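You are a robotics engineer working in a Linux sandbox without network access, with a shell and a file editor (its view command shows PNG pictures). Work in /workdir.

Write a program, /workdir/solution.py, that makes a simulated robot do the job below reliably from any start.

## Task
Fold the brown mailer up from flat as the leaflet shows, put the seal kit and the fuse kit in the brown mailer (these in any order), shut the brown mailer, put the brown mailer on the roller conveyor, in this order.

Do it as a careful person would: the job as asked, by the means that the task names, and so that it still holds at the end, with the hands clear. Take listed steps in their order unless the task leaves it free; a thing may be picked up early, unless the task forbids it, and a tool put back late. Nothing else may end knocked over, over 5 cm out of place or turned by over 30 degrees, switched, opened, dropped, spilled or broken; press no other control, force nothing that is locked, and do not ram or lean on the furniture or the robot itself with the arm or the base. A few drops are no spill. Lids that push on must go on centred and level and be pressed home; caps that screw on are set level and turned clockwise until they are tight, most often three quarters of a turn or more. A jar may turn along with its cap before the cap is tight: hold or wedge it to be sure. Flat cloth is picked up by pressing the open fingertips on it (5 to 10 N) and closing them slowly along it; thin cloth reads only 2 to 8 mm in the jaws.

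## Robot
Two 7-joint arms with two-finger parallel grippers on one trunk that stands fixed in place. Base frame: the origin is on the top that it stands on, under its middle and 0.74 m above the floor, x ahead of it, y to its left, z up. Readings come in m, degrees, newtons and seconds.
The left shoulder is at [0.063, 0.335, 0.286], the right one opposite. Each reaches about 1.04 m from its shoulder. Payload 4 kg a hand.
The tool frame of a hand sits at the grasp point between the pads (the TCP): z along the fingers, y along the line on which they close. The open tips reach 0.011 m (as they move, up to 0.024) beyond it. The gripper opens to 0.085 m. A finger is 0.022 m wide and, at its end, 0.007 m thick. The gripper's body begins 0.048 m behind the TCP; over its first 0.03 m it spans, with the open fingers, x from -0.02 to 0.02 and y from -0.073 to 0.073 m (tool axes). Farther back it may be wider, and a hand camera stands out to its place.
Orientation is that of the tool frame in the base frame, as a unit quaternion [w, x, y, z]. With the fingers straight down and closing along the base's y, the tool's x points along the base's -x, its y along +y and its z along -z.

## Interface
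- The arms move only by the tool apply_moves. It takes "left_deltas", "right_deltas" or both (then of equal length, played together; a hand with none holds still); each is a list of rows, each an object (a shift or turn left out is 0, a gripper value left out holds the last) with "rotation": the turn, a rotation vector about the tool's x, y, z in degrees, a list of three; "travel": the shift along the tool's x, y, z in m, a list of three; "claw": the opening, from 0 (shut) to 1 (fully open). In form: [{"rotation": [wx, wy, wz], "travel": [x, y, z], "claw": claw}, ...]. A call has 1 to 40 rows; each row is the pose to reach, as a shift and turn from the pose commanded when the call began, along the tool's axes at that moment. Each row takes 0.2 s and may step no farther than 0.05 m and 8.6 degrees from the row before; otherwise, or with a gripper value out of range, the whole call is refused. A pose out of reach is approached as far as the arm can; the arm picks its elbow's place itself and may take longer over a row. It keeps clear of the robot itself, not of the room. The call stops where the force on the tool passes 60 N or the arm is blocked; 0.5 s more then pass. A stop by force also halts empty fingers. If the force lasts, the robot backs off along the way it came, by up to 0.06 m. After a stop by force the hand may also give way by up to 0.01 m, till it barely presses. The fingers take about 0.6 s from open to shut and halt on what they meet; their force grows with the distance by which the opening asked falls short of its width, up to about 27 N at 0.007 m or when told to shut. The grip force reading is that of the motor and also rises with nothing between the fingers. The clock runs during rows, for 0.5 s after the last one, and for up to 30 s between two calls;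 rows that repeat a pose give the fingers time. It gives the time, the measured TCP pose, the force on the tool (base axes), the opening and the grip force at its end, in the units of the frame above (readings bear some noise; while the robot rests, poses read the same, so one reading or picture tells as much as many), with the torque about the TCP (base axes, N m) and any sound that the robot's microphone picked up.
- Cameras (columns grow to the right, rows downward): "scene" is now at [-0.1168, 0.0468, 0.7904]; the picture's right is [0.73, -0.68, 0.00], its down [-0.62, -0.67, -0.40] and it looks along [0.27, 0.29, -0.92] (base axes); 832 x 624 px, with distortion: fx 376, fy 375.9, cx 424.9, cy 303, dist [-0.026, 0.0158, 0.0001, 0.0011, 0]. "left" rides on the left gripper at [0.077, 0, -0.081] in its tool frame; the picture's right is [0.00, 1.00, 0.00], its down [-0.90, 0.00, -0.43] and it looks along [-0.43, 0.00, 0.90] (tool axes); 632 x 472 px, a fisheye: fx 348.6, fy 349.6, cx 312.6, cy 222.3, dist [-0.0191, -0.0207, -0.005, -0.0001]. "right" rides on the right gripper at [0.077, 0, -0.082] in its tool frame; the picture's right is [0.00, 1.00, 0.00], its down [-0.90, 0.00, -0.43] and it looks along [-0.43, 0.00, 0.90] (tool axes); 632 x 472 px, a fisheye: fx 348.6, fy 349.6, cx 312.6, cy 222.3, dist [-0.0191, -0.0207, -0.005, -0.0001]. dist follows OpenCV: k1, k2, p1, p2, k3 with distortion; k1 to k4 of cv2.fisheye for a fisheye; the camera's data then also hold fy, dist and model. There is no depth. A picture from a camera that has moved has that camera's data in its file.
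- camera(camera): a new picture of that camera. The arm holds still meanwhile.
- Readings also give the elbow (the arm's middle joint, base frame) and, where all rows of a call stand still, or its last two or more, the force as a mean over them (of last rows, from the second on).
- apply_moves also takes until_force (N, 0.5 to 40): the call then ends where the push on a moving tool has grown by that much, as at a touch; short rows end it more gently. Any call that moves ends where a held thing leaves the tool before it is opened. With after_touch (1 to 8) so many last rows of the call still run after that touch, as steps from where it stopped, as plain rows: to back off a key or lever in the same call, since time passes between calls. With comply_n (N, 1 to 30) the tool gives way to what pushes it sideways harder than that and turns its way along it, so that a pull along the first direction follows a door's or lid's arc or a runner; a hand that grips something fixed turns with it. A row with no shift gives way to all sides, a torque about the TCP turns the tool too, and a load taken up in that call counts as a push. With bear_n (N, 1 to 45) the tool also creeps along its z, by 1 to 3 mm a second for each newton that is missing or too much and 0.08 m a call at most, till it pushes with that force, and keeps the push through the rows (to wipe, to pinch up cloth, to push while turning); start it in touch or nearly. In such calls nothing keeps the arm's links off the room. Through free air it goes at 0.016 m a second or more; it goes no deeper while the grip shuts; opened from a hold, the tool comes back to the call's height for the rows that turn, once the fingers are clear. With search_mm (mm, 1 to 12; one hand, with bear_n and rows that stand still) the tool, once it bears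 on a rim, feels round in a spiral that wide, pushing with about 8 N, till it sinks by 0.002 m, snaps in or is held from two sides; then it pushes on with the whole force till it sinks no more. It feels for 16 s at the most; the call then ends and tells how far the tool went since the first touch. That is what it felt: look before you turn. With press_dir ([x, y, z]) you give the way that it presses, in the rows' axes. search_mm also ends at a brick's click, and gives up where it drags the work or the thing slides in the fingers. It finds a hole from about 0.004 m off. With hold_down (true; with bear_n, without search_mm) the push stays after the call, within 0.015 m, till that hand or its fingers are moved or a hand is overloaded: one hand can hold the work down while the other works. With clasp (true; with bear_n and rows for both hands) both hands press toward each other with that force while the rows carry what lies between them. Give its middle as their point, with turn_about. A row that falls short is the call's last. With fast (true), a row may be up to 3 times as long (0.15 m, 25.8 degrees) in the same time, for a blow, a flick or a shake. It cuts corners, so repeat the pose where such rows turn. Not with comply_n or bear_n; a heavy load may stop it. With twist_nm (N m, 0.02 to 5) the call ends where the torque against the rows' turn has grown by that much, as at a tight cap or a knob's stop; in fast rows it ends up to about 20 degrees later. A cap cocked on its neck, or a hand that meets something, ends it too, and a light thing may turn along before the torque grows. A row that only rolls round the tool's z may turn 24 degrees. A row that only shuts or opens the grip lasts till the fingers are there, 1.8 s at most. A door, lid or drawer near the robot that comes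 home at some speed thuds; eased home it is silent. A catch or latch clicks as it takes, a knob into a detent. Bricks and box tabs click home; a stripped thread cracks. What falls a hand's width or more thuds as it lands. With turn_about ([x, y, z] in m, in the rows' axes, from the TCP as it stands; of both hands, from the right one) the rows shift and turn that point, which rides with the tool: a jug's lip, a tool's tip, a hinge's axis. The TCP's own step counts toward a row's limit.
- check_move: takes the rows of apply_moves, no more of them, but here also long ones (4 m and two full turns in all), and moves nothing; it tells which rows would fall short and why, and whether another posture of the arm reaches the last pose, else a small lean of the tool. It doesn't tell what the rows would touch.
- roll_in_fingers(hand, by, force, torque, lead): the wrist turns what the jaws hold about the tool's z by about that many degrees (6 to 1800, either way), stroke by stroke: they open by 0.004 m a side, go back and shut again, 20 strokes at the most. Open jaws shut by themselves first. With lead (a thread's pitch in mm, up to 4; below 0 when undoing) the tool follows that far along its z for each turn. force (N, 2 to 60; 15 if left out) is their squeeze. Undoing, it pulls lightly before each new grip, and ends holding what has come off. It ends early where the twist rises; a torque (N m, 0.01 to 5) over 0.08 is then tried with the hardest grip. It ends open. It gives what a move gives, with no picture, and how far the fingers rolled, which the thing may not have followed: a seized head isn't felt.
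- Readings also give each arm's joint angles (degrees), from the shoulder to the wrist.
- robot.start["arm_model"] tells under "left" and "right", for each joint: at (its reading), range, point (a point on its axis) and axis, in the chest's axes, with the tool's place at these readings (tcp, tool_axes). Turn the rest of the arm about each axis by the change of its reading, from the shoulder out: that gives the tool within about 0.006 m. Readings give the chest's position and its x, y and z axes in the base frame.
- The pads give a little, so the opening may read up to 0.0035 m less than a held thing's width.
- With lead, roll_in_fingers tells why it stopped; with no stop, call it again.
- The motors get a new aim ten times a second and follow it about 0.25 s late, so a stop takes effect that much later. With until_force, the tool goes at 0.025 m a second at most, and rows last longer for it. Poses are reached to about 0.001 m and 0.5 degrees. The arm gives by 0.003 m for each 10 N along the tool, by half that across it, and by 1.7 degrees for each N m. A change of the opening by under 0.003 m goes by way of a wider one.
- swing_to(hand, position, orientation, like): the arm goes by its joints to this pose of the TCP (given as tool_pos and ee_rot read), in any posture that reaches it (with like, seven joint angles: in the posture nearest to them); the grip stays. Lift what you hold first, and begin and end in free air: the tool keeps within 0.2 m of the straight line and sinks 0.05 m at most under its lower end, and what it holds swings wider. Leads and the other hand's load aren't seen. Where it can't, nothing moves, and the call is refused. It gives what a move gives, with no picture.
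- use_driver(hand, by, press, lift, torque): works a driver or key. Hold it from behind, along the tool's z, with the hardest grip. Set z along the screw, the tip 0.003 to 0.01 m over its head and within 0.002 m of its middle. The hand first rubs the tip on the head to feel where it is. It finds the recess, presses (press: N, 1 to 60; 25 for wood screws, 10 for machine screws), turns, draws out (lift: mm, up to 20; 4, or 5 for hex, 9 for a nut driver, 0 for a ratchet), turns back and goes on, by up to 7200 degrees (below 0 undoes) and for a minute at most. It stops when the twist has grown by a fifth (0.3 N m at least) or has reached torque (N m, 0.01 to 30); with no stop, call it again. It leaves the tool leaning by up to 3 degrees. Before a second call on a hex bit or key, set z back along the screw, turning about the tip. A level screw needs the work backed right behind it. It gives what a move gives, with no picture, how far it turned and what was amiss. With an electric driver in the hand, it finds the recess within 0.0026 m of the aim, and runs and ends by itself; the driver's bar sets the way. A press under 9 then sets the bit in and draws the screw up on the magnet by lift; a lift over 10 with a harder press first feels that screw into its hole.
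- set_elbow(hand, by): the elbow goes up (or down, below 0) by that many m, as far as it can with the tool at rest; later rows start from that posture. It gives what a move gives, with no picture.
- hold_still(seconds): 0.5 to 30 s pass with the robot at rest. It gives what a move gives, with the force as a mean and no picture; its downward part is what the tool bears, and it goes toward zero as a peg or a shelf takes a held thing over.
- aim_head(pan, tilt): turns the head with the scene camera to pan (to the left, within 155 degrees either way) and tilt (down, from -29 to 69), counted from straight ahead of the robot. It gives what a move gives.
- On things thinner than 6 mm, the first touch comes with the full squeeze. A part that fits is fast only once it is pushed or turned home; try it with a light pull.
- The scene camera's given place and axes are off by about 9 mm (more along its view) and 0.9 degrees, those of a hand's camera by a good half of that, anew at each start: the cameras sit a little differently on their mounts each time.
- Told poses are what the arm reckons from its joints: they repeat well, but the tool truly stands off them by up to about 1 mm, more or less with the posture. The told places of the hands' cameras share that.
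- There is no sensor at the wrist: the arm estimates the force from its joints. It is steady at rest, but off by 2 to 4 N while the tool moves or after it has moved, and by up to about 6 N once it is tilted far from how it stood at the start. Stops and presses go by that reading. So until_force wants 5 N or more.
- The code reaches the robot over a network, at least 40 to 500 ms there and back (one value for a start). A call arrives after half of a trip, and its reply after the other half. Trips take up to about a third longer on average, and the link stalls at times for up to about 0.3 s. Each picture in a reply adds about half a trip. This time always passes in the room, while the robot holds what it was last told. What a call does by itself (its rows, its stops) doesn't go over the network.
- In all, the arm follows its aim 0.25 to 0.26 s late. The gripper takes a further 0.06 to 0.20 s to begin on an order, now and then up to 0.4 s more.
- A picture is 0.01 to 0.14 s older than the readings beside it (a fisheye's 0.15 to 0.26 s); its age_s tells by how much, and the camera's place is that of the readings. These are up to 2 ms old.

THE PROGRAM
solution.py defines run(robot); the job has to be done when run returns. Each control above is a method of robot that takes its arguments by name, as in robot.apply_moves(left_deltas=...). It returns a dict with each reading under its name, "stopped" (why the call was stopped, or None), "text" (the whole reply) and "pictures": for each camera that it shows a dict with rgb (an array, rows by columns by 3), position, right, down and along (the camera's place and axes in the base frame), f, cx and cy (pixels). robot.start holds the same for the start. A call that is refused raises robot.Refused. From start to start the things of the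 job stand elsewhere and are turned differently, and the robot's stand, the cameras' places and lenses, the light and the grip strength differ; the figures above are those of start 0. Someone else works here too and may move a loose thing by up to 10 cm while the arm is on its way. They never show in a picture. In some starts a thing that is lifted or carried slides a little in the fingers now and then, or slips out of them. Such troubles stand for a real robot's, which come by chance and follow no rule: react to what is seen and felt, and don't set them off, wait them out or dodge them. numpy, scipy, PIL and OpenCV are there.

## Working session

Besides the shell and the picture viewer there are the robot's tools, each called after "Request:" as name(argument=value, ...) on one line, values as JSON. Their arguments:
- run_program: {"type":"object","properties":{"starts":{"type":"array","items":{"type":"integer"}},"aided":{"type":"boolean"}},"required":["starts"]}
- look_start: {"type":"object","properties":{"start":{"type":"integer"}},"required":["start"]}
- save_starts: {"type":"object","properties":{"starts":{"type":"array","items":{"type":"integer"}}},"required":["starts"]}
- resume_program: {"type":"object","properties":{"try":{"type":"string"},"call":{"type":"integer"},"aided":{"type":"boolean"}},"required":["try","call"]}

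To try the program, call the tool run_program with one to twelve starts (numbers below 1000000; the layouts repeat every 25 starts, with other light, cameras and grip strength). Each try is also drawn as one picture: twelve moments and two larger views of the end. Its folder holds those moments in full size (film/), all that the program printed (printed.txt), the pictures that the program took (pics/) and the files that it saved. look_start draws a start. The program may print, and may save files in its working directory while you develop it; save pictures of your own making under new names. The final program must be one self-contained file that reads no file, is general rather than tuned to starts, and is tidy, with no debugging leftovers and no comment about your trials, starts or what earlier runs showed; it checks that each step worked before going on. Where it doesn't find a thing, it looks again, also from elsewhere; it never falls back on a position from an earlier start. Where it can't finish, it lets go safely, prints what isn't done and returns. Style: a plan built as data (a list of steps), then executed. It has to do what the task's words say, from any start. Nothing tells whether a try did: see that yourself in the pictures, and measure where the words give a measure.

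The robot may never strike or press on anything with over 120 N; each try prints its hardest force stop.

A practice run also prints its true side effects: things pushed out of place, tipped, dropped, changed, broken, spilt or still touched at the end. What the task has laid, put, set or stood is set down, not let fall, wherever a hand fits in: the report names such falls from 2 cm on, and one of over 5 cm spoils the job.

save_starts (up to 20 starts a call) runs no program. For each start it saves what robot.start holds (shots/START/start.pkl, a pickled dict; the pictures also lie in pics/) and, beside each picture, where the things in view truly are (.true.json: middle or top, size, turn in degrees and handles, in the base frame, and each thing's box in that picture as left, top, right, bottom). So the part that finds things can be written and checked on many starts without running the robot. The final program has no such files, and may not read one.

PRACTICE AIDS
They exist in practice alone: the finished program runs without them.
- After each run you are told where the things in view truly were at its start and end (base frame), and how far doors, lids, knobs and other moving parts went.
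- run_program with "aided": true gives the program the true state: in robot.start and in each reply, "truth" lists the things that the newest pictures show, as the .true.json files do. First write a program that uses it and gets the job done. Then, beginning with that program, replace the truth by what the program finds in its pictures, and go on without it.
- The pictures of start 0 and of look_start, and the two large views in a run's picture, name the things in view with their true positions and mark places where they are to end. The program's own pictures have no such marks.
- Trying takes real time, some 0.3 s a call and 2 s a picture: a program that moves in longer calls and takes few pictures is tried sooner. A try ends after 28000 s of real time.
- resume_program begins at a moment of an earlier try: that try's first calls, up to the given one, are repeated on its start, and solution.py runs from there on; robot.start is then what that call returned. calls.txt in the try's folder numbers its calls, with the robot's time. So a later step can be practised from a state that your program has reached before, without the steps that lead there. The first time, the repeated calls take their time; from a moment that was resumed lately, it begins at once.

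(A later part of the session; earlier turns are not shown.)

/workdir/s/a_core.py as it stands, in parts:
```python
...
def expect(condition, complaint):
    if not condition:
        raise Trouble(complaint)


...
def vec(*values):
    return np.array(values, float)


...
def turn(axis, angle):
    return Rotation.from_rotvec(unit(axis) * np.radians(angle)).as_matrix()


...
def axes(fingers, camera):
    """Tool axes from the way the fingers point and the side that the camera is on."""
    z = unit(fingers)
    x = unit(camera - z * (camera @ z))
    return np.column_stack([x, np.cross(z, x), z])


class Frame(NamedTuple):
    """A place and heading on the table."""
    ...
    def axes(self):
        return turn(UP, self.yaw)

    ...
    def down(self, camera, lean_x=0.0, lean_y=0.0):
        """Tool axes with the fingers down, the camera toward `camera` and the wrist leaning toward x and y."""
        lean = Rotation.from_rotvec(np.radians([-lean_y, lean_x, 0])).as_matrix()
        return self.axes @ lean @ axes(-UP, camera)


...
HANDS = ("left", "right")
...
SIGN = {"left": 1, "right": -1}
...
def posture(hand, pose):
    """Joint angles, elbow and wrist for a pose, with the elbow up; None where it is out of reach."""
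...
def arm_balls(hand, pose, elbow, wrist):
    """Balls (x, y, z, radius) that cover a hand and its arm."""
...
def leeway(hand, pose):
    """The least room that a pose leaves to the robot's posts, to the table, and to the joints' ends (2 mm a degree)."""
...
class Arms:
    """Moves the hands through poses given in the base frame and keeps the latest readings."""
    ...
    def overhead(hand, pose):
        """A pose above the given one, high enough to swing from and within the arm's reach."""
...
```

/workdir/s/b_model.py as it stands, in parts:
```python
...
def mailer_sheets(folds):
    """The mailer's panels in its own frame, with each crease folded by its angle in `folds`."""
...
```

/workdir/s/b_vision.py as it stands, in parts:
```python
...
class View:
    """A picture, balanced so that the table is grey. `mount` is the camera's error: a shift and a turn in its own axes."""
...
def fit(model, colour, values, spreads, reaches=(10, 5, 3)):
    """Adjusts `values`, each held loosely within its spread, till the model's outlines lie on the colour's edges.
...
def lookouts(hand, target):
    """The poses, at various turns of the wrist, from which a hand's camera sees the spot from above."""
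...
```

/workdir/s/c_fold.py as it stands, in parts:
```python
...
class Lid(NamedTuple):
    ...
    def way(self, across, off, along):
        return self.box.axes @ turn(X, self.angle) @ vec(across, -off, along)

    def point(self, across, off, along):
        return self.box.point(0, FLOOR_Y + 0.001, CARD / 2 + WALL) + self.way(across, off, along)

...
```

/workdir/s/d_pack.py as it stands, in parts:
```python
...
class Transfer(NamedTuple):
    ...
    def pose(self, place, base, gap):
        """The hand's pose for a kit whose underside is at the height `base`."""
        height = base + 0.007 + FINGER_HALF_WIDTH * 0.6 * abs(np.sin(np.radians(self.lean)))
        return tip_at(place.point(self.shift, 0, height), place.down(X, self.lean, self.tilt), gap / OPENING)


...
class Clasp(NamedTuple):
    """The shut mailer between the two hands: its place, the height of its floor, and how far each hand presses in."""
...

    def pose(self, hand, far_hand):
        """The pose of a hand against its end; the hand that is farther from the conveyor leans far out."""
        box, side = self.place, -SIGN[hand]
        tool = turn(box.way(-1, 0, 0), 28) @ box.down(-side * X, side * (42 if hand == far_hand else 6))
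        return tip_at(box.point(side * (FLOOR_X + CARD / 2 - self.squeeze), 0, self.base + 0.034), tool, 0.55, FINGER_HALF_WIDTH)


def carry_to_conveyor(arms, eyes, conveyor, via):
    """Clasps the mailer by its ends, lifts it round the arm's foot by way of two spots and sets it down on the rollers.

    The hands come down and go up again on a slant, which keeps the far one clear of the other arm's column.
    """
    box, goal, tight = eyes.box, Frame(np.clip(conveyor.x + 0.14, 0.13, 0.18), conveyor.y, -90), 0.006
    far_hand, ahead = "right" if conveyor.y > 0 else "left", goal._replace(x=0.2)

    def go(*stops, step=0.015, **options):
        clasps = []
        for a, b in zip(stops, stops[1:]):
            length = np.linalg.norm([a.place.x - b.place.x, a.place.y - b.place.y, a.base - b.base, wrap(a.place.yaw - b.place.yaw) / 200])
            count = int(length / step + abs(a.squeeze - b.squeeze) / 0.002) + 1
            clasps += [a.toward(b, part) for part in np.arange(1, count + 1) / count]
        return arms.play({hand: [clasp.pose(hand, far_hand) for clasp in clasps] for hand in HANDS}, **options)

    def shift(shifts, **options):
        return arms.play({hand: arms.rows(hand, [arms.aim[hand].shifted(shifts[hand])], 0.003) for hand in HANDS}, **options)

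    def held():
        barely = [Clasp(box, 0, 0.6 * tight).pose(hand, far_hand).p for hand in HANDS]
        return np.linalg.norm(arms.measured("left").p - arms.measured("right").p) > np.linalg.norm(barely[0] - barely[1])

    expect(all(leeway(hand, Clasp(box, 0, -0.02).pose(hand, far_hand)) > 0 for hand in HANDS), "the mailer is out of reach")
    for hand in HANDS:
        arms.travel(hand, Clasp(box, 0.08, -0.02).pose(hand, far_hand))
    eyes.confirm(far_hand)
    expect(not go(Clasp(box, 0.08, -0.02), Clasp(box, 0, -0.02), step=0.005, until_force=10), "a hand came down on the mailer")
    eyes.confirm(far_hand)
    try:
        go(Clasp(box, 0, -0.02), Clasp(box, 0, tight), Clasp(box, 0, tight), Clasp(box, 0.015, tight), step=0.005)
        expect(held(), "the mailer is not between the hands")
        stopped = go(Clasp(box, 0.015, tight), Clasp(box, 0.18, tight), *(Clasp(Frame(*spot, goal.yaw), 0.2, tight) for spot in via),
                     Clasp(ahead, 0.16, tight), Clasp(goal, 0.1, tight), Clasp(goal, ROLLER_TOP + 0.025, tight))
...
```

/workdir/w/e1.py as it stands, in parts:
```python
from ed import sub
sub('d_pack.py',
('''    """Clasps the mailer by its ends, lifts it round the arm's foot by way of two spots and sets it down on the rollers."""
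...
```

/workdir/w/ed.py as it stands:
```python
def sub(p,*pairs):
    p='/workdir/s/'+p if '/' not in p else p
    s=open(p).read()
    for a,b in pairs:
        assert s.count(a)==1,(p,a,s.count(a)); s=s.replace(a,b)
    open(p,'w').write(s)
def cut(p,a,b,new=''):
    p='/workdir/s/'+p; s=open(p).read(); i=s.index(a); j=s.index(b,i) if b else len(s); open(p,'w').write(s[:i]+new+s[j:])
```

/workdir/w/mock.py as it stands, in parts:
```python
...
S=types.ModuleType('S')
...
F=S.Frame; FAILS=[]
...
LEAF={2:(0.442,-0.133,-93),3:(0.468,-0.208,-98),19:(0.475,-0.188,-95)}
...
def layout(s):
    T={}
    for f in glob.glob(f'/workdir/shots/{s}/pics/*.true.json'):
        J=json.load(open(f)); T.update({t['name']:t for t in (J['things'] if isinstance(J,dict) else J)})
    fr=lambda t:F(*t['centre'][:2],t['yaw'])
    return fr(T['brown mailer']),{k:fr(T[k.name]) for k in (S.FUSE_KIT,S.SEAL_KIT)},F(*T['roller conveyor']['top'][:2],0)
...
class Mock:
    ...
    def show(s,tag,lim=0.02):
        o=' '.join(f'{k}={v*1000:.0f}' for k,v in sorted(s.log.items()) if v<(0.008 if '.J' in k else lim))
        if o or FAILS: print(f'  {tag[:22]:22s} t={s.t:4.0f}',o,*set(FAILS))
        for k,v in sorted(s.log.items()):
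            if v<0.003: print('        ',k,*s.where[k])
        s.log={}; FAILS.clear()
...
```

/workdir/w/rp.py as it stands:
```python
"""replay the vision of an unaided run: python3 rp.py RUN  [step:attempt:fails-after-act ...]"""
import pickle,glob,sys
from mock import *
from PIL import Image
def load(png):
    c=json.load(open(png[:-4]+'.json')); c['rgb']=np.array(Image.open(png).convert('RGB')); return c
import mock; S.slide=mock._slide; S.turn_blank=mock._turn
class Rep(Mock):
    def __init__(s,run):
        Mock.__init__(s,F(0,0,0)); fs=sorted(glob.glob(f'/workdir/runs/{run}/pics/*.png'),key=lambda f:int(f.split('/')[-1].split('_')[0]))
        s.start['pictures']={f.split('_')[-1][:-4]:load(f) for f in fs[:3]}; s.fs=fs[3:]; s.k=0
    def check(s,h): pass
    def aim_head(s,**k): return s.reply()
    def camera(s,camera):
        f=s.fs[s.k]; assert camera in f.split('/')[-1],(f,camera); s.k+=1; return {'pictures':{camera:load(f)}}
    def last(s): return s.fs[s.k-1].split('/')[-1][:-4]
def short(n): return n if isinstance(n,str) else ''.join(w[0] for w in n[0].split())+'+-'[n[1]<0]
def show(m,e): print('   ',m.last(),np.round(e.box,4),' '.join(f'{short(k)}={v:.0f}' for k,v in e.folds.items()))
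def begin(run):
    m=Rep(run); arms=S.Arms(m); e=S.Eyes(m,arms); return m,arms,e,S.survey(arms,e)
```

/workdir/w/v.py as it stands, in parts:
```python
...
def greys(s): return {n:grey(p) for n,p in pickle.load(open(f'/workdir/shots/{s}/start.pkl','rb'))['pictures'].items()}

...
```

View /workdir/w/a.png

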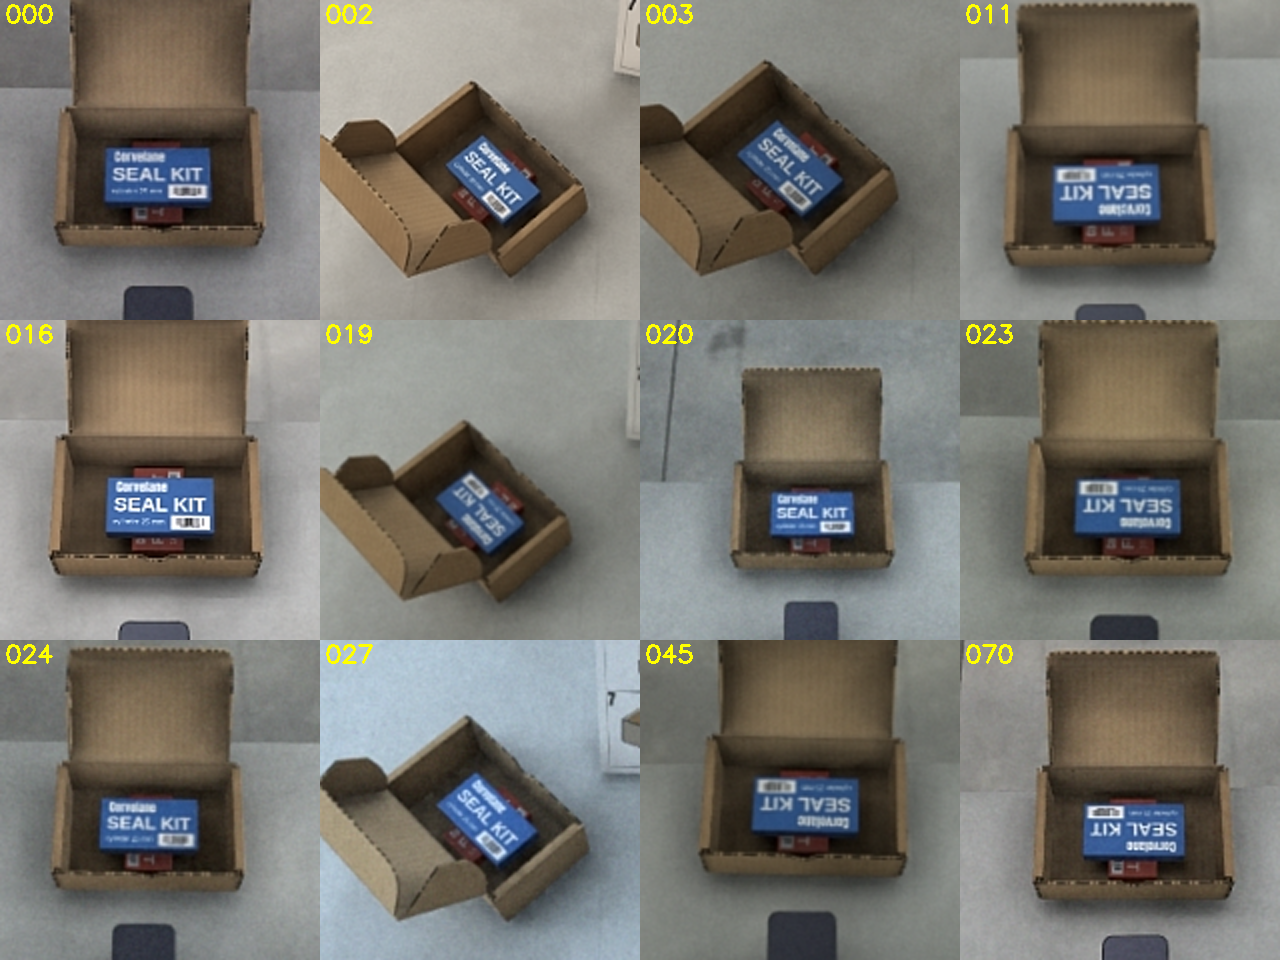

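```bash
cd /workdir; grep -n "" runs/054_start7016/calls.txt | sed -n 95,190p | cut -c1-200; ls runs/054_start7016/pics | sort -n | tr '\n' ' '
```

```text
95:95 202.8 s apply_moves
96:96 203.7 s apply_moves
97:97 204.9 s hold_still
98:98 205.2 s camera
99:99 213.2 s apply_moves
100:100 224.3 s swing_to
101:101 226.2 s apply_moves
102:102 227.1 s apply_moves
103:103 228.3 s hold_still
104:104 228.5 s camera
105:105 230.3 s apply_moves
106:106 232.6 s apply_moves
107:107 234.4 s apply_moves
108:108 238.3 s apply_moves
109:109 238.5 s camera
110:110 239.9 s apply_moves
111:111 242.6 s apply_moves
112:112 244.1 s apply_moves
113:113 246.2 s apply_moves
114:114 247.1 s apply_moves
115:115 248.3 s hold_still
116:116 248.5 s camera
117:117 249.9 s apply_moves
118:118 253.0 s swing_to
119:119 254.1 s apply_moves
120:120 256.5 s apply_moves
121:121 262.4 s swing_to
122:122 263.5 s apply_moves
123:123 263.8 s camera
124:124 266.1 s apply_moves
125:125 271.3 s swing_to
126:126 273.8 s apply_moves
127:127 276.9 s apply_moves
128:128 282.6 s apply_moves
129:129 283.7 s apply_moves
130:130 285.8 s apply_moves
131:131 290.4 s swing_to
132:132 291.5 s apply_moves
133:133 291.7 s camera
134:134 293.7 s apply_moves
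135:135 300.0 s swing_to
136:136 301.9 s apply_moves
137:137 303.0 s apply_moves
138:138 303.2 s camera
139:139 303.5 s camera
140:140 311.6 s apply_moves
141:141 313.7 s apply_moves
142:142 315.4 s apply_moves
143:143 315.6 s camera
144:144 316.0 s camera
145:145 317.5 s apply_moves
146:146 320.9 s swing_to
147:147 322.8 s apply_moves
148:148 324.1 s apply_moves
149:149 325.2 s apply_moves
150:150 326.3 s apply_moves
151:151 328.1 s apply_moves
152:152 329.3 s apply_moves
153:153 332.1 s apply_moves
154:154 333.4 s apply_moves
155:155 336.7 s apply_moves
156:156 341.0 s apply_moves
157:157 344.2 s apply_moves
158:158 360.0 s hold_still
159:159 362.9 s apply_moves
160:160 364.5 s apply_moves
161:161 367.4 s swing_to
162:162 368.6 s apply_moves
163:163 369.7 s apply_moves
164:164 371.4 s apply_moves
165:165 372.9 s apply_moves
166:166 379.1 s swing_to
167:167 380.3 s apply_moves
168:168 380.6 s camera
169:169 381.1 s camera
170:170 381.4 s camera
171:171 382.1 s camera
172:172 384.8 s apply_moves
173:173 389.4 s swing_to
174:174 391.3 s apply_moves
175:175 391.5 s camera
176:176 391.8 s camera
177:177 395.2 s apply_moves
178:178 397.1 s apply_moves
179:179 405.8 s apply_moves
180:180 410.1 s apply_moves
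181:181 411.8 s apply_moves
182:182 413.1 s apply_moves
183:183 414.9 s apply_moves
184:184 423.0 s swing_to
185:185 424.1 s apply_moves
186:186 424.4 s camera
187:187 425.0 s camera
188:188 427.2 s apply_moves
189:189 435.9 s swing_to
190:190 437.0 s apply_moves
000_left.json 000_left.png 000_right.json 000_right.png 000_scene.json 000_scene.png 010_scene.json 010_scene.png 016_left.json 016_left.png 022_left.json 022_left.png 032_right.json 032_right.png 038_right.json 038_right.png 043_scene.json 043_scene.png 044_scene.json 044_scene.png 045_scene.json 045_scene.png 046_scene.json 046_scene.png 047_scene.json 047_scene.png 048_scene.json 048_scene.png 049_scene.json 049_scene.png 050_scene.json 050_scene.png 056_left.json 056_left.png 071_left.json 071_left.png 077_left.json 077_left.png 086_left.json 086_left.png 104_left.json 104_left.png 110_left.json 110_left.png 118_left.json 118_left.png 125_left.json 125_left.png 131_left.json 131_left.png 138_left.json 138_left.png 146_scene.json 146_scene.png 157_scene.json 157_scene.png 162_scene.json 162_scene.png 163_right.json 163_right.png 167_scene.json 167_scene.png 168_right.json 168_right.png 195_scene.json 195_scene.png 196_left.json 196_left.png 197_right.json 197_right.png 198_scene.json 198_scene.png 202_scene.json 202_scene.png 203_right.json 203_right.png 214_scene.json 214_scene.png 215_scene.json 215_scene.png 220_left.json 220_left.png 232_scene.json 232_scene.png 233_scene.json 233_scene.png 238_left.json 238_left.png 247_right.json 247_right.png 251_scene.json 251_scene.png 252_scene.json 252_scene.png 253_scene.json 253_scene.png 254_scene.json 254_scene.png 259_scene.json 259_scene.png 260_right.json 260_right.png 264_scene.json 264_scene.png 265_right.json 265_right.png 293_scene.json 293_scene.png 294_left.json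 294_left.png 295_right.json 295_right.png 296_scene.json 296_scene.png 301_scene.json 301_scene.png 302_left.json 302_left.png 306_scene.json 306_scene.png 307_left.json 307_left.png 327_scene.json 327_scene.png 328_left.json 328_left.png 329_right.json 329_right.png 330_scene.json 330_scene.png 334_scene.json 334_scene.png 335_left.json 335_left.png 344_scene.json 344_scene.png 349_scene.json 349_scene.png 350_right.json 350_right.png 354_scene.json 354_scene.png 355_right.json 355_right.png 375_scene.json 375_scene.png 376_left.json 376_left.png 377_right.json 377_right.png 378_scene.json 378_scene.png 383_scene.json 383_scene.png 384_right.json 384_right.png 388_scene.json 388_scene.png 389_right.json 389_right.png 431_scene.json 431_scene.png 432_left.json 432_left.png 433_right.json 433_right.png 434_scene.json 434_scene.png 438_scene.json 438_scene.png 439_left.json 439_left.png 448_scene.json 448_scene.png 453_scene.json 453_scene.png 454_left.json 454_left.png 458_scene.json 458_scene.png 459_left.json 459_left.png 499_scene.json 499_scene.png 500_left.json 500_left.png 501_right.json 501_right.png 502_scene.json 502_scene.png 506_scene.json 506_scene.png 507_left.json 507_left.png 516_scene.json 516_scene.png 520_scene.json 520_scene.png 521_left.json 521_left.png 539_scene.json 539_scene.png 540_left.json 540_left.png 541_right.json 541_right.png 542_scene.json 542_scene.png 547_scene.json 547_scene.png 548_left.json 548_left.png 552_scene.json 552_scene.png 553_left.json 553_left.png 570_scene.json 570_scene.png 571_left.json 571_left.png 572_right.json 572_right.png 573_scene.json 573_scene.png 578_scene.json 578_scene.png 579_right.json 579_right.png 583_scene.json 583_scene.png 584_right.json 584_right.png 590_scene.json 590_scene.png 591_left.json 591_left.png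 592_right.json 592_right.png 596_scene.json 596_scene.png 597_left.json 597_left.png 606_scene.json 606_scene.png 611_scene.json 611_scene.png 612_right.json 612_right.png 616_scene.json 616_scene.png 617_right.json 617_right.png 634_scene.json 634_scene.png 635_left.json 635_left.png 636_right.json 636_right.png 637_scene.json 637_scene.png 638_scene.json 638_scene.png 647_left.json 647_left.png 652_left.json 652_left.png 663_scene.json 663_scene.png 664_scene.json 664_scene.png 665_scene.json 665_scene.png 674_left.json 674_left.png 679_left.json 679_left.png 690_scene.json 690_scene.png 691_scene.json 691_scene.png 699_scene.json 699_scene.png 700_right.json 700_right.png 704_scene.json 704_scene.png 705_right.json 705_right.png 730_scene.json 730_scene.png 731_left.json 731_left.png 732_right.json 732_right.png 739_scene.json 739_scene.png 740_right.json 740_right.png 742_scene.json 742_scene.png 743_right.json 743_right.png 756_scene.json 756_scene.png 757_left.json 757_left.png 
```

```bash
cd /workdir/w; cat > e55.py <<'EOF'
from ed import sub
sub('d_pack.py',
('''    def pose(self, hand, far_hand):
        """The pose of a hand against its end; the hand that is farther from the conveyor leans far out."""
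        box, side = self.place, -SIGN[hand]
        tool = turn(box.way(-1, 0, 0), 28) @ box.down(-side * X, side * (42 if hand == far_hand else 6))
''','''    def pose(self, hand, far_hand, pitch):
        """The pose of a hand against its end, pitched away from the robot; the hand that is farther from the conveyor leans far out."""
        box, side = self.place, -SIGN[hand]
        tool = turn(box.way(-1, 0, 0), pitch) @ box.down(-side * X, side * (42 if hand == far_hand else 6))
'''),
('''    The hands come down and go up again on a slant, which keeps the far one clear of the other arm's column.
''','''    The hands pitch as far as the far arm's elbow needs. At the conveyor they come down and go up again on a slant,
    which keeps the far one clear of the other arm's column.
'''),
('''    def go(*stops, step=0.015, **options):''','''    def in_reach(angle):
        return all(leeway(hand, Clasp(box, base, -0.02).pose(hand, far_hand, angle)) > 0 for hand in HANDS for base in (0, 0.04))

    def go(*stops, step=0.015, **options):'''),
('clasp.pose(hand, far_hand) for clasp','clasp.pose(hand, far_hand, pitch) for clasp'),
('Clasp(box, 0, 0.6 * tight).pose(hand, far_hand).p','Clasp(box, 0, 0.6 * tight).pose(hand, far_hand, pitch).p'),
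('''    expect(all(leeway(hand, Clasp(box, 0, -0.02).pose(hand, far_hand)) > 0 for hand in HANDS), "the mailer is out of reach")
''','''    pitch = next(filter(in_reach, range(28, 39, 2)), None)
    expect(pitch, "the mailer is out of reach")
'''),
('Clasp(box, 0.08, -0.02).pose(hand, far_hand))','Clasp(box, 0.08, -0.02).pose(hand, far_hand, pitch))'))
EOF
python3 e55.py
cat > d47.py <<'EOF'
from mock import *
for n in (0,20,2):
  for box in ((F(.2,0,-90),F(.19,0,-90),F(.187,-.002,-90.3),F(.181,-.004,-92),F(.181,.004,-88),F(.215,0,-90)) if n not in LEAF else (F(.23,.06,-90),F(.212,.06,-92))):
    _,kits,conv=layout(n); m=Mock(box,{},conv,LEAF.get(n)); bench=S.LEAFLET_BENCH if n in LEAF else S.OPEN_BENCH
    far='right' if conv.y>0 else 'left'
    pitch=next(a for a in range(28,45,2) if all(S.leeway(h,S.Clasp(box,b,-.02).pose(h,far,a))>0 for h in S.HANDS for b in (0,.04)))
    p=S.Clasp(box,0,.006).pose(far,far,pitch); f=S.posture(far,p); B=S.arm_balls(far,p,f[1],f[2])
    corners=np.array([p.p+p.axes@S.vec(x,y,z) for x in(-.02,.02) for y in(-.073,.073) for z in(-.048,-.078)])
    print(n,box,'pitch',pitch,'low ball',round((B[:,2]-B[:,3]).min(),4),'body corner',corners[:,2].min().round(4))
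    S.carry_to_conveyor(m.arms,m.eyes,conv,bench.carrying); m.show('carry',0.03)
EOF
python3 d47.py; grep -h -A8 '"roller conveyor"' ../shots/0/pics/*scene.true.json | head -30
```

```text
0 Frame(x=0.2, y=0, yaw=-90) pitch 28 low ball 0.0103 body corner 0.0271
  carry                  t=  43 r.J4=2
         r.J4 ['carry_to_conveyor:277', 'go:263'] [ 0.197 -0.118  0.07 ]
0 Frame(x=0.19, y=0, yaw=-90) pitch 30 low ball 0.0094 body corner 0.0244
  carry                  t=  43 r.J4=1
         r.J4 ['carry_to_conveyor:277', 'go:263'] [ 0.186 -0.118  0.075]
0 Frame(x=0.187, y=-0.002, yaw=-90.3) pitch 30 low ball 0.0094 body corner 0.0244
  carry                  t=  43 r.J4=0
         r.J4 ['carry_to_conveyor:277', 'go:263'] [ 0.183 -0.12   0.075]
0 Frame(x=0.181, y=-0.004, yaw=-92) pitch 34 low ball 0.0078 body corner 0.0189
  carry                  t=  43 arms=26 r.J4=-0
         r.J4 ['carry_to_conveyor:277', 'go:263'] [ 0.173 -0.121  0.08 ]
0 Frame(x=0.181, y=0.004, yaw=-88) pitch 28 low ball 0.0103 body corner 0.0271
  carry                  t=  43 r.J4=0
         r.J4 ['carry_to_conveyor:277', 'go:263'] [ 0.182 -0.114  0.07 ]
0 Frame(x=0.215, y=0, yaw=-90) pitch 28 low ball 0.0103 body corner 0.0271
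  carry                  t=  43 r.J4=4
20 Frame(x=0.2, y=0, yaw=-90) pitch 28 low ball 0.0103 body corner 0.0271
  carry                  t=  44 r.J4=2 r.post=24
         r.J4 ['carry_to_conveyor:277', 'go:263'] [ 0.197 -0.118  0.07 ]
20 Frame(x=0.19, y=0, yaw=-90) pitch 30 low ball 0.0094 body corner 0.0244
  carry                  t=  44 r.J4=1 r.post=25
         r.J4 ['carry_to_conveyor:277', 'go:263'] [ 0.186 -0.118  0.075]
20 Frame(x=0.187, y=-0.002, yaw=-90.3) pitch 30 low ball 0.0094 body corner 0.0244
  carry                  t=  44 r.J4=0 r.post=25
         r.J4 ['carry_to_conveyor:277', 'go:263'] [ 0.183 -0.12   0.075]
20 Frame(x=0.181, y=-0.004, yaw=-92) pitch 34 low ball 0.0078 body corner 0.0189
  carry                  t=  44 arms=26 r.J4=-0 r.post=28
         r.J4 ['carry_to_conveyor:277', 'go:263'] [ 0.173 -0.121  0.08 ]
20 Frame(x=0.181, y=0.004, yaw=-88) pitch 28 low ball 0.0103 body corner 0.0271
  carry                  t=  44 r.J4=0 r.post=24
         r.J4 ['carry_to_conveyor:277', 'go:263'] [ 0.182 -0.114  0.07 ]
20 Frame(x=0.215, y=0, yaw=-90) pitch 28 low ball 0.0103 body corner 0.0271
  carry                  t=  44 r.J4=4 r.post=24
2 Frame(x=0.23, y=0.06, yaw=-90) pitch 28 low ball 0.0103 body corner 0.0271
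  carry                  t=  44 l.J4=8
2 Frame(x=0.212, y=0.06, yaw=-92) pitch 28 low ball 0.0103 body corner 0.0271
  carry                  t=  44 l.J4=6
{"time_s": 0.0, "things": [{"name": "brown mailer", "centre": [0.171, 0.153, 0.002], "size": [0.176, 0.108, 0.003], "yaw": 78.0, "tilt": 0, "foot_top_z": [0.0, 0.003], "box": [437, 295, 521, 381]}, {"name": "seal kit", "centre": [0.188, -0.173, 0.009], "size": [0.095, 0.052, 0.017], "yaw": 84.0, "tilt": 0, "foot_top_z": [0.0, 0.017], "box": [573, 416, 629, 472]}, {"name": "brown mailer inside", "top": [0.167, 0.154, 0.003], "size": [0.132, 0.081], "yaw": 78.0}, {"name": "fuse kit", "centre": [0.03, -0.098, 0.009], "size": [0.08, 0.046, 0.017], "yaw": 157.0, "tilt": 0, "foot_top_z": [0.0, 0.017], "box": [496, 451, 544, 491]}, {"name": "roller conveyor", "top": [0.035, 0.575, 0.05], "size": [0.216, 0.43], "yaw": 90.0}, {"name": "brown mailer left front ear", "centre": [0.228, 0.03, 0.002], "handles": [[0.22, 0.013, 0.002]], "moves": "turns", "axis": [-0.98, 0.21, 0.0], "pivot": [0.235, 0.052, 0.002], "now": -0.0, "shut_open": [90.0, 0.0], "box": [521, 344, 548, 374]}, {"name": "brown mailer front wall", "centre": [0.252, 0.135, 0.002], "moves": "turns", "axis": [-0.21, -0.98, 0.0], "pivot": [0.223, 0.142, 0.002], "now": 0.0, "shut_open": [90.0, 0.0], "box": [477, 285, 541, 356]}, {"name": "first dispatch roller", "centre": [0.237, 0.575, 0.038], "moves": "turns", "axis": [0.0, -1.0, 0.0], "pivot": [0.237, 0.575, 0.038], "now": 0.0, "shut_open": [0.0, 360.0], "box": [351, 171, 411, 226]}, {"name": "second dispatch roller", "centre": [0.206, 0.575, 0.038], "moves": "turns", "axis": [0.0, -1.0, 0.0], "pivot": [0.206, 0.575, 0.038], "now": 0.0, "shut_open": [0.0, 360.0], "box": [342, 177, 365, 202]}, {"name": "brown mailer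 left outer wall", "centre": [0.145, 0.038, 0.002], "moves": "turns", "axis": [-0.98, 0.21, 0.0], "pivot": [0.152, 0.067, 0.002], "now": -0.0, "shut_open": [90.0, 0.0], "box": [480, 357, 537, 404]}, {"name": "brown mailer right front ear", "centre": [0.274, 0.242, 0.002], "handles": [[0.274, 0.26, 0.002]], "moves": "turns", "axis": [0.98, -0.21, 0.0], "pivot": [0.271, 0.218, 0.002], "now": -0.0, "shut_open": [90.0, 0.0], "box": [468, 272, 497, 295]}, {"name": "brown mailer left wall top", "centre": [0.138, 0.006, 0.002], "moves": "turns", "axis": [-0.98, 0.21, 0.0], "pivot": [0.139, 0.009, 0.002], "now": 0.0, "shut_open": [90.0, 0.0], "box": [502, 381, 537, 404]}, {"name": "third dispatch roller", "centre": [0.175, 0.575, 0.038], "moves": "turns", "axis": [0.0, -1.0, 0.0], "pivot": [0.175, 0.575, 0.038], "now": 0.0, "shut_open": [0.0, 360.0], "box": [332, 183, 359, 212]}, {"name": "brown mailer right inner wall", "centre": [0.21, 0.332, 0.002], "handles": [[0.215, 0.353, 0.002]], "moves": "turns", "axis": [0.98, -0.21, 0.0], "pivot": [0.204, 0.304, 0.002], "now": 0.0, "shut_open": [90.0, 0.0], "box": [414, 256, 461, 292]}, {"name": "brown mailer left inner wall", "centre": [0.131, -0.026, 0.002], "handles": [[0.127, -0.046, 0.002]], "moves": "turns", "axis": [-0.98, 0.21, 0.0], "pivot": [0.138, 0.003, 0.002], "now": 0.0, "shut_open": [90.0, 0.0], "box": [504, 384, 552, 432]}, {"name": "brown mailer right wall top", "centre": [0.203, 0.301, 0.002], "moves": "turns", "axis": [0.98, -0.21, 0.0], "pivot": [0.202, 0.297, 0.002], "now": 0.0, "shut_open": [90.0, 0.0], "box": [424, 274, 462, 294]}]}
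```

```bash
cd /workdir/w; cat > d16.py <<'EOF'
from rp import *
run='054_start7016'
m,arms,e,plan=begin(run)
folds={'front':92,('front ear',1):-28,('front ear',-1):-28}
sheets=S.mailer_sheets(folds)
for k in (214,215,232,233):
    v=S.View('scene',load(f'/workdir/runs/{run}/pics/{k}_scene.png'),e.greys['scene'],e.mounts['scene']); v.clutter=e.clutter
    box=S.Frame(*S.fit(lambda q:[(v,sheets,S.Frame(*q))],S.BROWN,S.TURNED_LEFT,S.vec(.02,.02,8),(14,6,3)))
    print(k,np.round(box,4))
    for hand in S.HANDS:
        L=S.lookouts(hand,box.point(0,.03,0))
        p=max(L,key=lambda p:S.SIGN[hand]*p.axes[1,0]); o=S.Arms.overhead(hand,p)
        print('   ',hand,p.p.round(3),p.axes[:,0].round(2),p.axes[:,2].round(2),round(S.leeway(hand,p),3),S.posture(hand,p)[0].round(0),'over',o.p.round(3),round(S.leeway(hand,o),3),S.posture(hand,o)[0].round(0))
EOF
python3 d16.py; sed -n 188,222p ../runs/054_start7016/calls.txt; cat ../runs/054_start7016/pics/247_right.json | tr -d '\n ' | cut -c1-300
```

```text
214 [ 1.88700e-01  5.00000e-04 -4.55934e+01]
    left [0.21  0.022 0.309] [0. 1. 0.] [ 0.  0. -1.] 0.042 [  64.    5.   -0.  100.    0.   74. -154.] over [0.21  0.022 0.324] 0.042 [  64.    5.   -0.   98.    0.   77. -154.]
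    right [0.21  0.02  0.309] [-0. -1.  0.] [ 0.  0. -1.] 0.036 [  67.   11.    0.   94.   -0.   75. -157.] over [0.21  0.02  0.324] 0.036 [  67.   10.   -0.   92.    0.   78. -157.]
215 [ 1.88800e-01  4.00000e-04 -4.55766e+01]
    left [0.21  0.022 0.309] [0. 1. 0.] [ 0.  0. -1.] 0.042 [  64.    5.   -0.  100.    0.   74. -154.] over [0.21  0.022 0.324] 0.042 [  64.    5.   -0.   98.    0.   77. -154.]
    right [0.21  0.02  0.309] [-0. -1.  0.] [ 0.  0. -1.] 0.036 [  67.   11.   -0.   94.    0.   75. -157.] over [0.21  0.02  0.324] 0.036 [  67.   10.    0.   92.   -0.   78. -157.]
232 [ 1.88800e-01  4.00000e-04 -4.55852e+01]
    left [0.21  0.022 0.309] [0. 1. 0.] [ 0.  0. -1.] 0.042 [  64.    5.    0.  100.   -0.   74. -154.] over [0.21  0.022 0.324] 0.042 [  64.    5.    0.   98.   -0.   77. -154.]
    right [0.21  0.02  0.309] [-0. -1.  0.] [ 0.  0. -1.] 0.036 [  67.   11.   -0.   94.    0.   75. -157.] over [0.21  0.02  0.324] 0.036 [  67.   10.   -0.   92.    0.   78. -157.]
233 [ 1.88700e-01  5.00000e-04 -4.55919e+01]
    left [0.21  0.022 0.309] [0. 1. 0.] [ 0.  0. -1.] 0.042 [  64.    5.   -0.  100.    0.   74. -154.] over [0.21  0.022 0.324] 0.042 [  64.    5.   -0.   98.    0.   77. -154.]
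    right [0.21  0.02  0.309] [-0. -1.  0.] [ 0.  0. -1.] 0.036 [  67.   11.    0.   94.   -0.   75. -157.] over [0.21  0.02  0.324] 0.036 [  67.   10.    0.   92.   -0.   78. -157.]
188 427.2 s apply_moves
189 435.9 s swing_to
190 437.0 s apply_moves
191 438.2 s hold_still
192 438.4 s camera
193 439.4 s apply_moves
194 448.0 s swing_to
195 449.1 s apply_moves
196 450.4 s apply_moves
197 459.5 s swing_to
198 461.4 s apply_moves
199 462.3 s apply_moves
200 472.1 s swing_to
201 473.1 s apply_moves
202 473.3 s camera
203 473.9 s camera
204 475.3 s apply_moves
205 483.9 s swing_to
206 485.0 s apply_moves
207 486.2 s hold_still
208 486.4 s camera
209 487.4 s apply_moves
210 496.1 s swing_to
211 497.2 s apply_moves
212 498.2 s apply_moves
213 507.0 s swing_to
214 508.2 s apply_moves
215 509.4 s hold_still
216 509.6 s camera
217 510.7 s apply_moves
218 519.5 s swing_to
219 520.6 s apply_moves
220 520.8 s camera
221 521.2 s camera
222 522.7 s camera
{"position":[0.2102,-0.0572,0.3906],"right":[-1.0,0.0007,0.0054],"down":[0.0029,0.9007,0.4345],"along":[-0.0046,0.4345,-0.9007],"f":348.6,"cx":312.6,"cy":222.3,"fy":349.6,"dist":[-0.0191,-0.0207,-0.005,-0.0001],"model":"fisheye","age_s":0.171}
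```

```bash
cd /workdir; sh w/mk final; cp solution.py old/solution_final5.py; rm -rf old/s_final5; cp -r s old/s_final5; diff old/solution_final4.py solution.py; python3 -m pyflakes solution.py 2>/dev/null; awk 'length>145' solution.py | head; wc solution.py; cd w; python3 mock.py 99 20 2 2>&1 | grep -i -E "start|put the mailer|Error|Trace"
```

```text
1378,1379c1378,1379
<     def pose(self, hand, far_hand):
<         """The pose of a hand against its end; the hand that is farther from the conveyor leans far out."""
---
>     def pose(self, hand, far_hand, pitch):
>         """The pose of a hand against its end, pitched away from the robot; the hand that is farther from the conveyor leans far out."""
1381c1381
<         tool = turn(box.way(-1, 0, 0), 28) @ box.down(-side * X, side * (42 if hand == far_hand else 6))
---
>         tool = turn(box.way(-1, 0, 0), pitch) @ box.down(-side * X, side * (42 if hand == far_hand else 6))
1388c1388,1389
<     The hands come down and go up again on a slant, which keeps the far one clear of the other arm's column.
---
>     The hands pitch as far as the far arm's elbow needs. At the conveyor they come down and go up again on a slant,
>     which keeps the far one clear of the other arm's column.
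1392a1394,1396
>     def in_reach(angle):
>         return all(leeway(hand, Clasp(box, base, -0.02).pose(hand, far_hand, angle)) > 0 for hand in HANDS for base in (0, 0.04))
> 
1399c1403
<         return arms.play({hand: [clasp.pose(hand, far_hand) for clasp in clasps] for hand in HANDS}, **options)
---
>         return arms.play({hand: [clasp.pose(hand, far_hand, pitch) for clasp in clasps] for hand in HANDS}, **options)
1405c1409
<         barely = [Clasp(box, 0, 0.6 * tight).pose(hand, far_hand).p for hand in HANDS]
---
>         barely = [Clasp(box, 0, 0.6 * tight).pose(hand, far_hand, pitch).p for hand in HANDS]
1408c1412,1413
<     expect(all(leeway(hand, Clasp(box, 0, -0.02).pose(hand, far_hand)) > 0 for hand in HANDS), "the mailer is out of reach")
---
>     pitch = next(filter(in_reach, range(28, 39, 2)), None)
>     expect(pitch, "the mailer is out of reach")
1410c1415
<         arms.travel(hand, Clasp(box, 0.08, -0.02).pose(hand, far_hand))
---
>         arms.travel(hand, Clasp(box, 0.08, -0.02).pose(hand, far_hand, pitch))
 1564  9775 79770 solution.py
start 20
  put the mailer on the  t= 888 r.J4=2
start 2
  put the mailer on the  t=1111 l.J4=8
```

Request:
run_program(starts=[7045,9020,9024,9002,9019,9007,9015,9021,9017,9010,9003,9013])

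```text
start 7045: the program ran to its end; ended at 1594 s after 670 calls; force stops 0; side effects: none; picture: runs/055_start7045/film.png
truly, at the start (base frame, m): brown mailer middle [0.114, 0.156, 0.002], turned 112.0 degrees; seal kit middle [0.174, -0.165, 0.009], turned -53.0 degrees; brown mailer inside top [0.11, 0.154, 0.003], turned 112.0 degrees; fuse kit middle [0.012, -0.108, 0.009], turned -163.0 degrees; roller conveyor top [-0.015, 0.575, 0.05], turned 90.0 degrees; brown mailer left front ear middle [0.231, 0.087, 0.002], turned to -0.0 degrees (shut 90.0, open 0.0); first dispatch roller middle [0.187, 0.575, 0.038], turned to 0.0 degrees (shut 0.0, open 360.0); brown mailer left inner wall middle [0.183, -0.014, 0.002], turned to 0.0 degrees (shut 90.0, open 0.0); brown mailer left wall top middle [0.171, 0.016, 0.002], turned to 0.0 degrees (shut 90.0, open 0.0); brown mailer left outer wall middle [0.159, 0.047, 0.002], turned to -0.0 degrees (shut 90.0, open 0.0); second dispatch roller middle [0.156, 0.575, 0.038], turned to 0.0 degrees (shut 0.0, open 360.0); brown mailer front wall middle [0.191, 0.187, 0.002], turned to 0.0 degrees (shut 90.0, open 0.0); third dispatch roller middle [0.125, 0.575, 0.038], turned to 0.0 degrees (shut 0.0, open 360.0); fourth dispatch roller middle [0.094, 0.575, 0.038], turned to 0.0 degrees (shut 0.0, open 360.0); brown mailer left back ear middle [0.079, 0.024, 0.002], turned to 0.0 degrees (shut 90.0, open 0.0); brown mailer right front ear middle [0.149, 0.288, 0.002], turned to -0.0 degrees (shut 90.0, open 0.0)
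truly, at the end (base frame, m): roller conveyor top [-0.015, 0.575, 0.05], turned 90.0 degrees; brown mailer right wall top middle [0.131, 0.489, 0.11], turned to 93.1 degrees (shut 90.0, open 0.0); brown mailer back wall middle [0.185, 0.574, 0.081], turned to 91.3 degrees (shut 90.0, open 0.0); brown mailer lid middle [0.132, 0.575, 0.109], turned to 90.7 degrees (shut 90.0, open 0.0); brown mailer right outer wall middle [0.131, 0.486, 0.081], turned to 89.5 degrees (shut 90.0, open 0.0); first dispatch roller middle [0.187, 0.575, 0.038], turned to 1.6 degrees (shut 0.0, open 360.0); brown mailer left wall top middle [0.133, 0.66, 0.11], turned to 92.9 degrees (shut 90.0, open 0.0); second dispatch roller middle [0.156, 0.575, 0.038], turned to -3.3 degrees (shut 0.0, open 360.0); brown mailer left inner wall middle [0.133, 0.656, 0.081], turned to 86.4 degrees (shut 90.0, open 0.0); brown mailer left outer wall middle [0.133, 0.663, 0.081], turned to 89.6 degrees (shut 90.0, open 0.0); brown mailer tuck flap middle [0.081, 0.575, 0.081], turned to 88.9 degrees (shut 90.0, open 0.0); third dispatch roller middle [0.125, 0.575, 0.038], turned to -0.7 degrees (shut 0.0, open 360.0); brown mailer front wall middle [0.077, 0.575, 0.081], turned to 87.5 degrees (shut 90.0, open 0.0); fourth dispatch roller middle [0.094, 0.575, 0.038], turned to -0.0 degrees (shut 0.0, open 360.0); fifth dispatch roller middle [0.063, 0.575, 0.038], turned to 0.0 degrees (shut 0.0, open 360.0)
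truly, parts that move: brown mailer left front ear turns from 90 (shut) to 0 (open) degrees: -0 at the start, -54 to 151 on the way, 89.5 at the end; first dispatch roller turns from 0 (shut) to 360 (open) degrees: 0 at the start, 0 to 1.6 on the way, 1.6 at the end; brown mailer left inner wall turns from 90 (shut) to 0 (open) degrees: 0 at the start, 0 to 110 on the way, 86.4 at the end; brown mailer left wall top turns from 90 (shut) to 0 (open) degrees: 0 at the start, 0 to 94.9 on the way, 92.9 at the end; brown mailer left outer wall turns from 90 (shut) to 0 (open) degrees: -0 at the start, -0 to 90.4 on the way, 89.6 at the end; second dispatch roller turns from 0 (shut) to 360 (open) degrees: 0 at the start, -3.3 to 0 on the way, -3.3 at the end; brown mailer front wall turns from 90 (shut) to 0 (open) degrees: 0 at the start, 0 to 153.5 on the way, 87.5 at the end; third dispatch roller turns from 0 (shut) to 360 (open) degrees: 0 at the start, -0.7 to 0.2 on the way, -0.7 at the end
The mailer is folded, packed, shut and on the conveyor.

start 9020: the program ran to its end; ended at 1479 s after 670 calls; force stops 0; side effects: none; picture: runs/055_start9020/film.png
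truly, at the start (base frame, m): brown mailer middle [0.114, 0.156, 0.002], turned 112.0 degrees; seal kit middle [0.174, -0.165, 0.009], turned -53.0 degrees; brown mailer inside top [0.11, 0.154, 0.003], turned 112.0 degrees; fuse kit middle [0.012, -0.108, 0.009], turned -163.0 degrees; roller conveyor top [-0.015, 0.575, 0.05], turned 90.0 degrees; brown mailer left front ear middle [0.231, 0.086, 0.002], turned to -0.0 degrees (shut 90.0, open 0.0); first dispatch roller middle [0.187, 0.575, 0.038], turned to 0.0 degrees (shut 0.0, open 360.0); brown mailer left inner wall middle [0.183, -0.014, 0.002], turned to 0.0 degrees (shut 90.0, open 0.0); brown mailer left wall top middle [0.171, 0.016, 0.002], turned to 0.0 degrees (shut 90.0, open 0.0); brown mailer left outer wall middle [0.159, 0.047, 0.002], turned to -0.0 degrees (shut 90.0, open 0.0); second dispatch roller middle [0.156, 0.575, 0.038], turned to 0.0 degrees (shut 0.0, open 360.0); brown mailer front wall middle [0.191, 0.187, 0.002], turned to 0.0 degrees (shut 90.0, open 0.0); third dispatch roller middle [0.125, 0.575, 0.038], turned to 0.0 degrees (shut 0.0, open 360.0); brown mailer left back ear middle [0.079, 0.024, 0.002], turned to 0.0 degrees (shut 90.0, open 0.0)
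truly, at the end (base frame, m): roller conveyor top [-0.015, 0.575, 0.05], turned 90.0 degrees; brown mailer right wall top middle [0.131, 0.49, 0.11], turned to 93.0 degrees (shut 90.0, open 0.0); brown mailer back wall middle [0.184, 0.575, 0.081], turned to 91.3 degrees (shut 90.0, open 0.0); brown mailer lid middle [0.131, 0.575, 0.109], turned to 90.4 degrees (shut 90.0, open 0.0); brown mailer right outer wall middle [0.131, 0.487, 0.081], turned to 89.5 degrees (shut 90.0, open 0.0); first dispatch roller middle [0.187, 0.575, 0.038], turned to 0.0 degrees (shut 0.0, open 360.0); brown mailer left wall top middle [0.13, 0.661, 0.11], turned to 92.7 degrees (shut 90.0, open 0.0); second dispatch roller middle [0.156, 0.575, 0.038], turned to -1.1 degrees (shut 0.0, open 360.0); brown mailer left inner wall middle [0.13, 0.657, 0.081], turned to 86.6 degrees (shut 90.0, open 0.0); brown mailer left outer wall middle [0.13, 0.664, 0.081], turned to 89.5 degrees (shut 90.0, open 0.0); third dispatch roller middle [0.125, 0.575, 0.038], turned to -0.2 degrees (shut 0.0, open 360.0); brown mailer tuck flap middle [0.079, 0.575, 0.081], turned to 89.1 degrees (shut 90.0, open 0.0); brown mailer front wall middle [0.075, 0.575, 0.081], turned to 88.1 degrees (shut 90.0, open 0.0); fourth dispatch roller middle [0.094, 0.575, 0.038], turned to -2.1 degrees (shut 0.0, open 360.0); fifth dispatch roller middle [0.063, 0.575, 0.038], turned to 0.0 degrees (shut 0.0, open 360.0)
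truly, parts that move: brown mailer left front ear turns from 90 (shut) to 0 (open) degrees: -0 at the start, -54.9 to 153.4 on the way, 89.5 at the end; first dispatch roller turns from 0 (shut) to 360 (open) degrees: 0 at the start, 0 to 0 on the way, 0 at the end; brown mailer left inner wall turns from 90 (shut) to 0 (open) degrees: 0 at the start, 0 to 109.7 on the way, 86.6 at the end; brown mailer left wall top turns from 90 (shut) to 0 (open) degrees: 0 at the start, 0 to 96.1 on the way, 92.7 at the end; brown mailer left outer wall turns from 90 (shut) to 0 (open) degrees: -0 at the start, -0 to 90.4 on the way, 89.5 at the end; second dispatch roller turns from 0 (shut) to 360 (open) degrees: 0 at the start, -1.1 to 0 on the way, -1.1 at the end; brown mailer front wall turns from 90 (shut) to 0 (open) degrees: 0 at the start, 0 to 153.7 on the way, 88.1 at the end; third dispatch roller turns from 0 (shut) to 360 (open) degrees: 0 at the start, -0.2 to 0.2 on the way, -0.2 at the end
The mailer is folded, packed, shut and on the conveyor.

start 9024: the program ran to its end; ended at 1446 s after 653 calls; force stops 0; side effects: none; picture: runs/055_start9024/film.png
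truly, at the start (base frame, m): brown mailer middle [0.203, 0.161, 0.002], turned 88.0 degrees; seal kit middle [0.16, -0.252, 0.009], turned -121.0 degrees; brown mailer inside top [0.199, 0.161, 0.003], turned 88.0 degrees; fuse kit middle [0.084, -0.107, 0.009], turned -111.0 degrees; roller conveyor top [0.035, 0.575, 0.05], turned 90.0 degrees; brown mailer left front ear middle [0.282, 0.05, 0.002], turned to -0.0 degrees (shut 90.0, open 0.0); brown mailer front wall middle [0.286, 0.159, 0.002], turned to -0.0 degrees (shut 90.0, open 0.0); brown mailer left outer wall middle [0.199, 0.043, 0.002], turned to -0.0 degrees (shut 90.0, open 0.0); brown mailer left wall top middle [0.198, 0.01, 0.002], turned to 0.0 degrees (shut 90.0, open 0.0); brown mailer left inner wall middle [0.197, -0.022, 0.002], turned to 0.0 degrees (shut 90.0, open 0.0); first dispatch roller middle [0.237, 0.575, 0.038], turned to 0.0 degrees (shut 0.0, open 360.0); second dispatch roller middle [0.206, 0.575, 0.038], turned to 0.0 degrees (shut 0.0, open 360.0); brown mailer right front ear middle [0.289, 0.267, 0.002], turned to -0.0 degrees (shut 90.0, open 0.0); brown mailer left back ear middle [0.118, 0.055, 0.002], turned to 0.0 degrees (shut 90.0, open 0.0); third dispatch roller middle [0.175, 0.575, 0.038], turned to 0.0 degrees (shut 0.0, open 360.0); brown mailer back wall middle [0.12, 0.164, 0.002], turned to -0.0 degrees (shut 90.0, open 0.0)
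truly, at the end (base frame, m): roller conveyor top [0.035, 0.575, 0.05], turned 90.0 degrees; brown mailer right wall top middle [0.168, 0.489, 0.11], turned to 93.4 degrees (shut 90.0, open 0.0); brown mailer back wall middle [0.222, 0.574, 0.081], turned to 91.3 degrees (shut 90.0, open 0.0); brown mailer lid middle [0.169, 0.574, 0.109], turned to 90.2 degrees (shut 90.0, open 0.0); brown mailer right lid wing middle [0.169, 0.498, 0.088], turned to 93.8 degrees (shut 90.0, open 0.0); brown mailer right outer wall middle [0.168, 0.485, 0.081], turned to 89.6 degrees (shut 90.0, open 0.0); first dispatch roller middle [0.237, 0.575, 0.038], turned to 0.0 degrees (shut 0.0, open 360.0); brown mailer left wall top middle [0.168, 0.659, 0.11], turned to 93.1 degrees (shut 90.0, open 0.0); second dispatch roller middle [0.206, 0.575, 0.038], turned to 0.6 degrees (shut 0.0, open 360.0); third dispatch roller middle [0.175, 0.575, 0.038], turned to 0.5 degrees (shut 0.0, open 360.0); brown mailer left inner wall middle [0.168, 0.655, 0.081], turned to 86.1 degrees (shut 90.0, open 0.0); brown mailer front wall middle [0.113, 0.574, 0.081], turned to 87.5 degrees (shut 90.0, open 0.0); brown mailer left outer wall middle [0.168, 0.662, 0.081], turned to 89.6 degrees (shut 90.0, open 0.0); fourth dispatch roller middle [0.144, 0.575, 0.038], turned to -1.4 degrees (shut 0.0, open 360.0); fifth dispatch roller middle [0.113, 0.575, 0.038], turned to 1.2 degrees (shut 0.0, open 360.0); sixth dispatch roller middle [0.082, 0.575, 0.038], turned to 0.0 degrees (shut 0.0, open 360.0)
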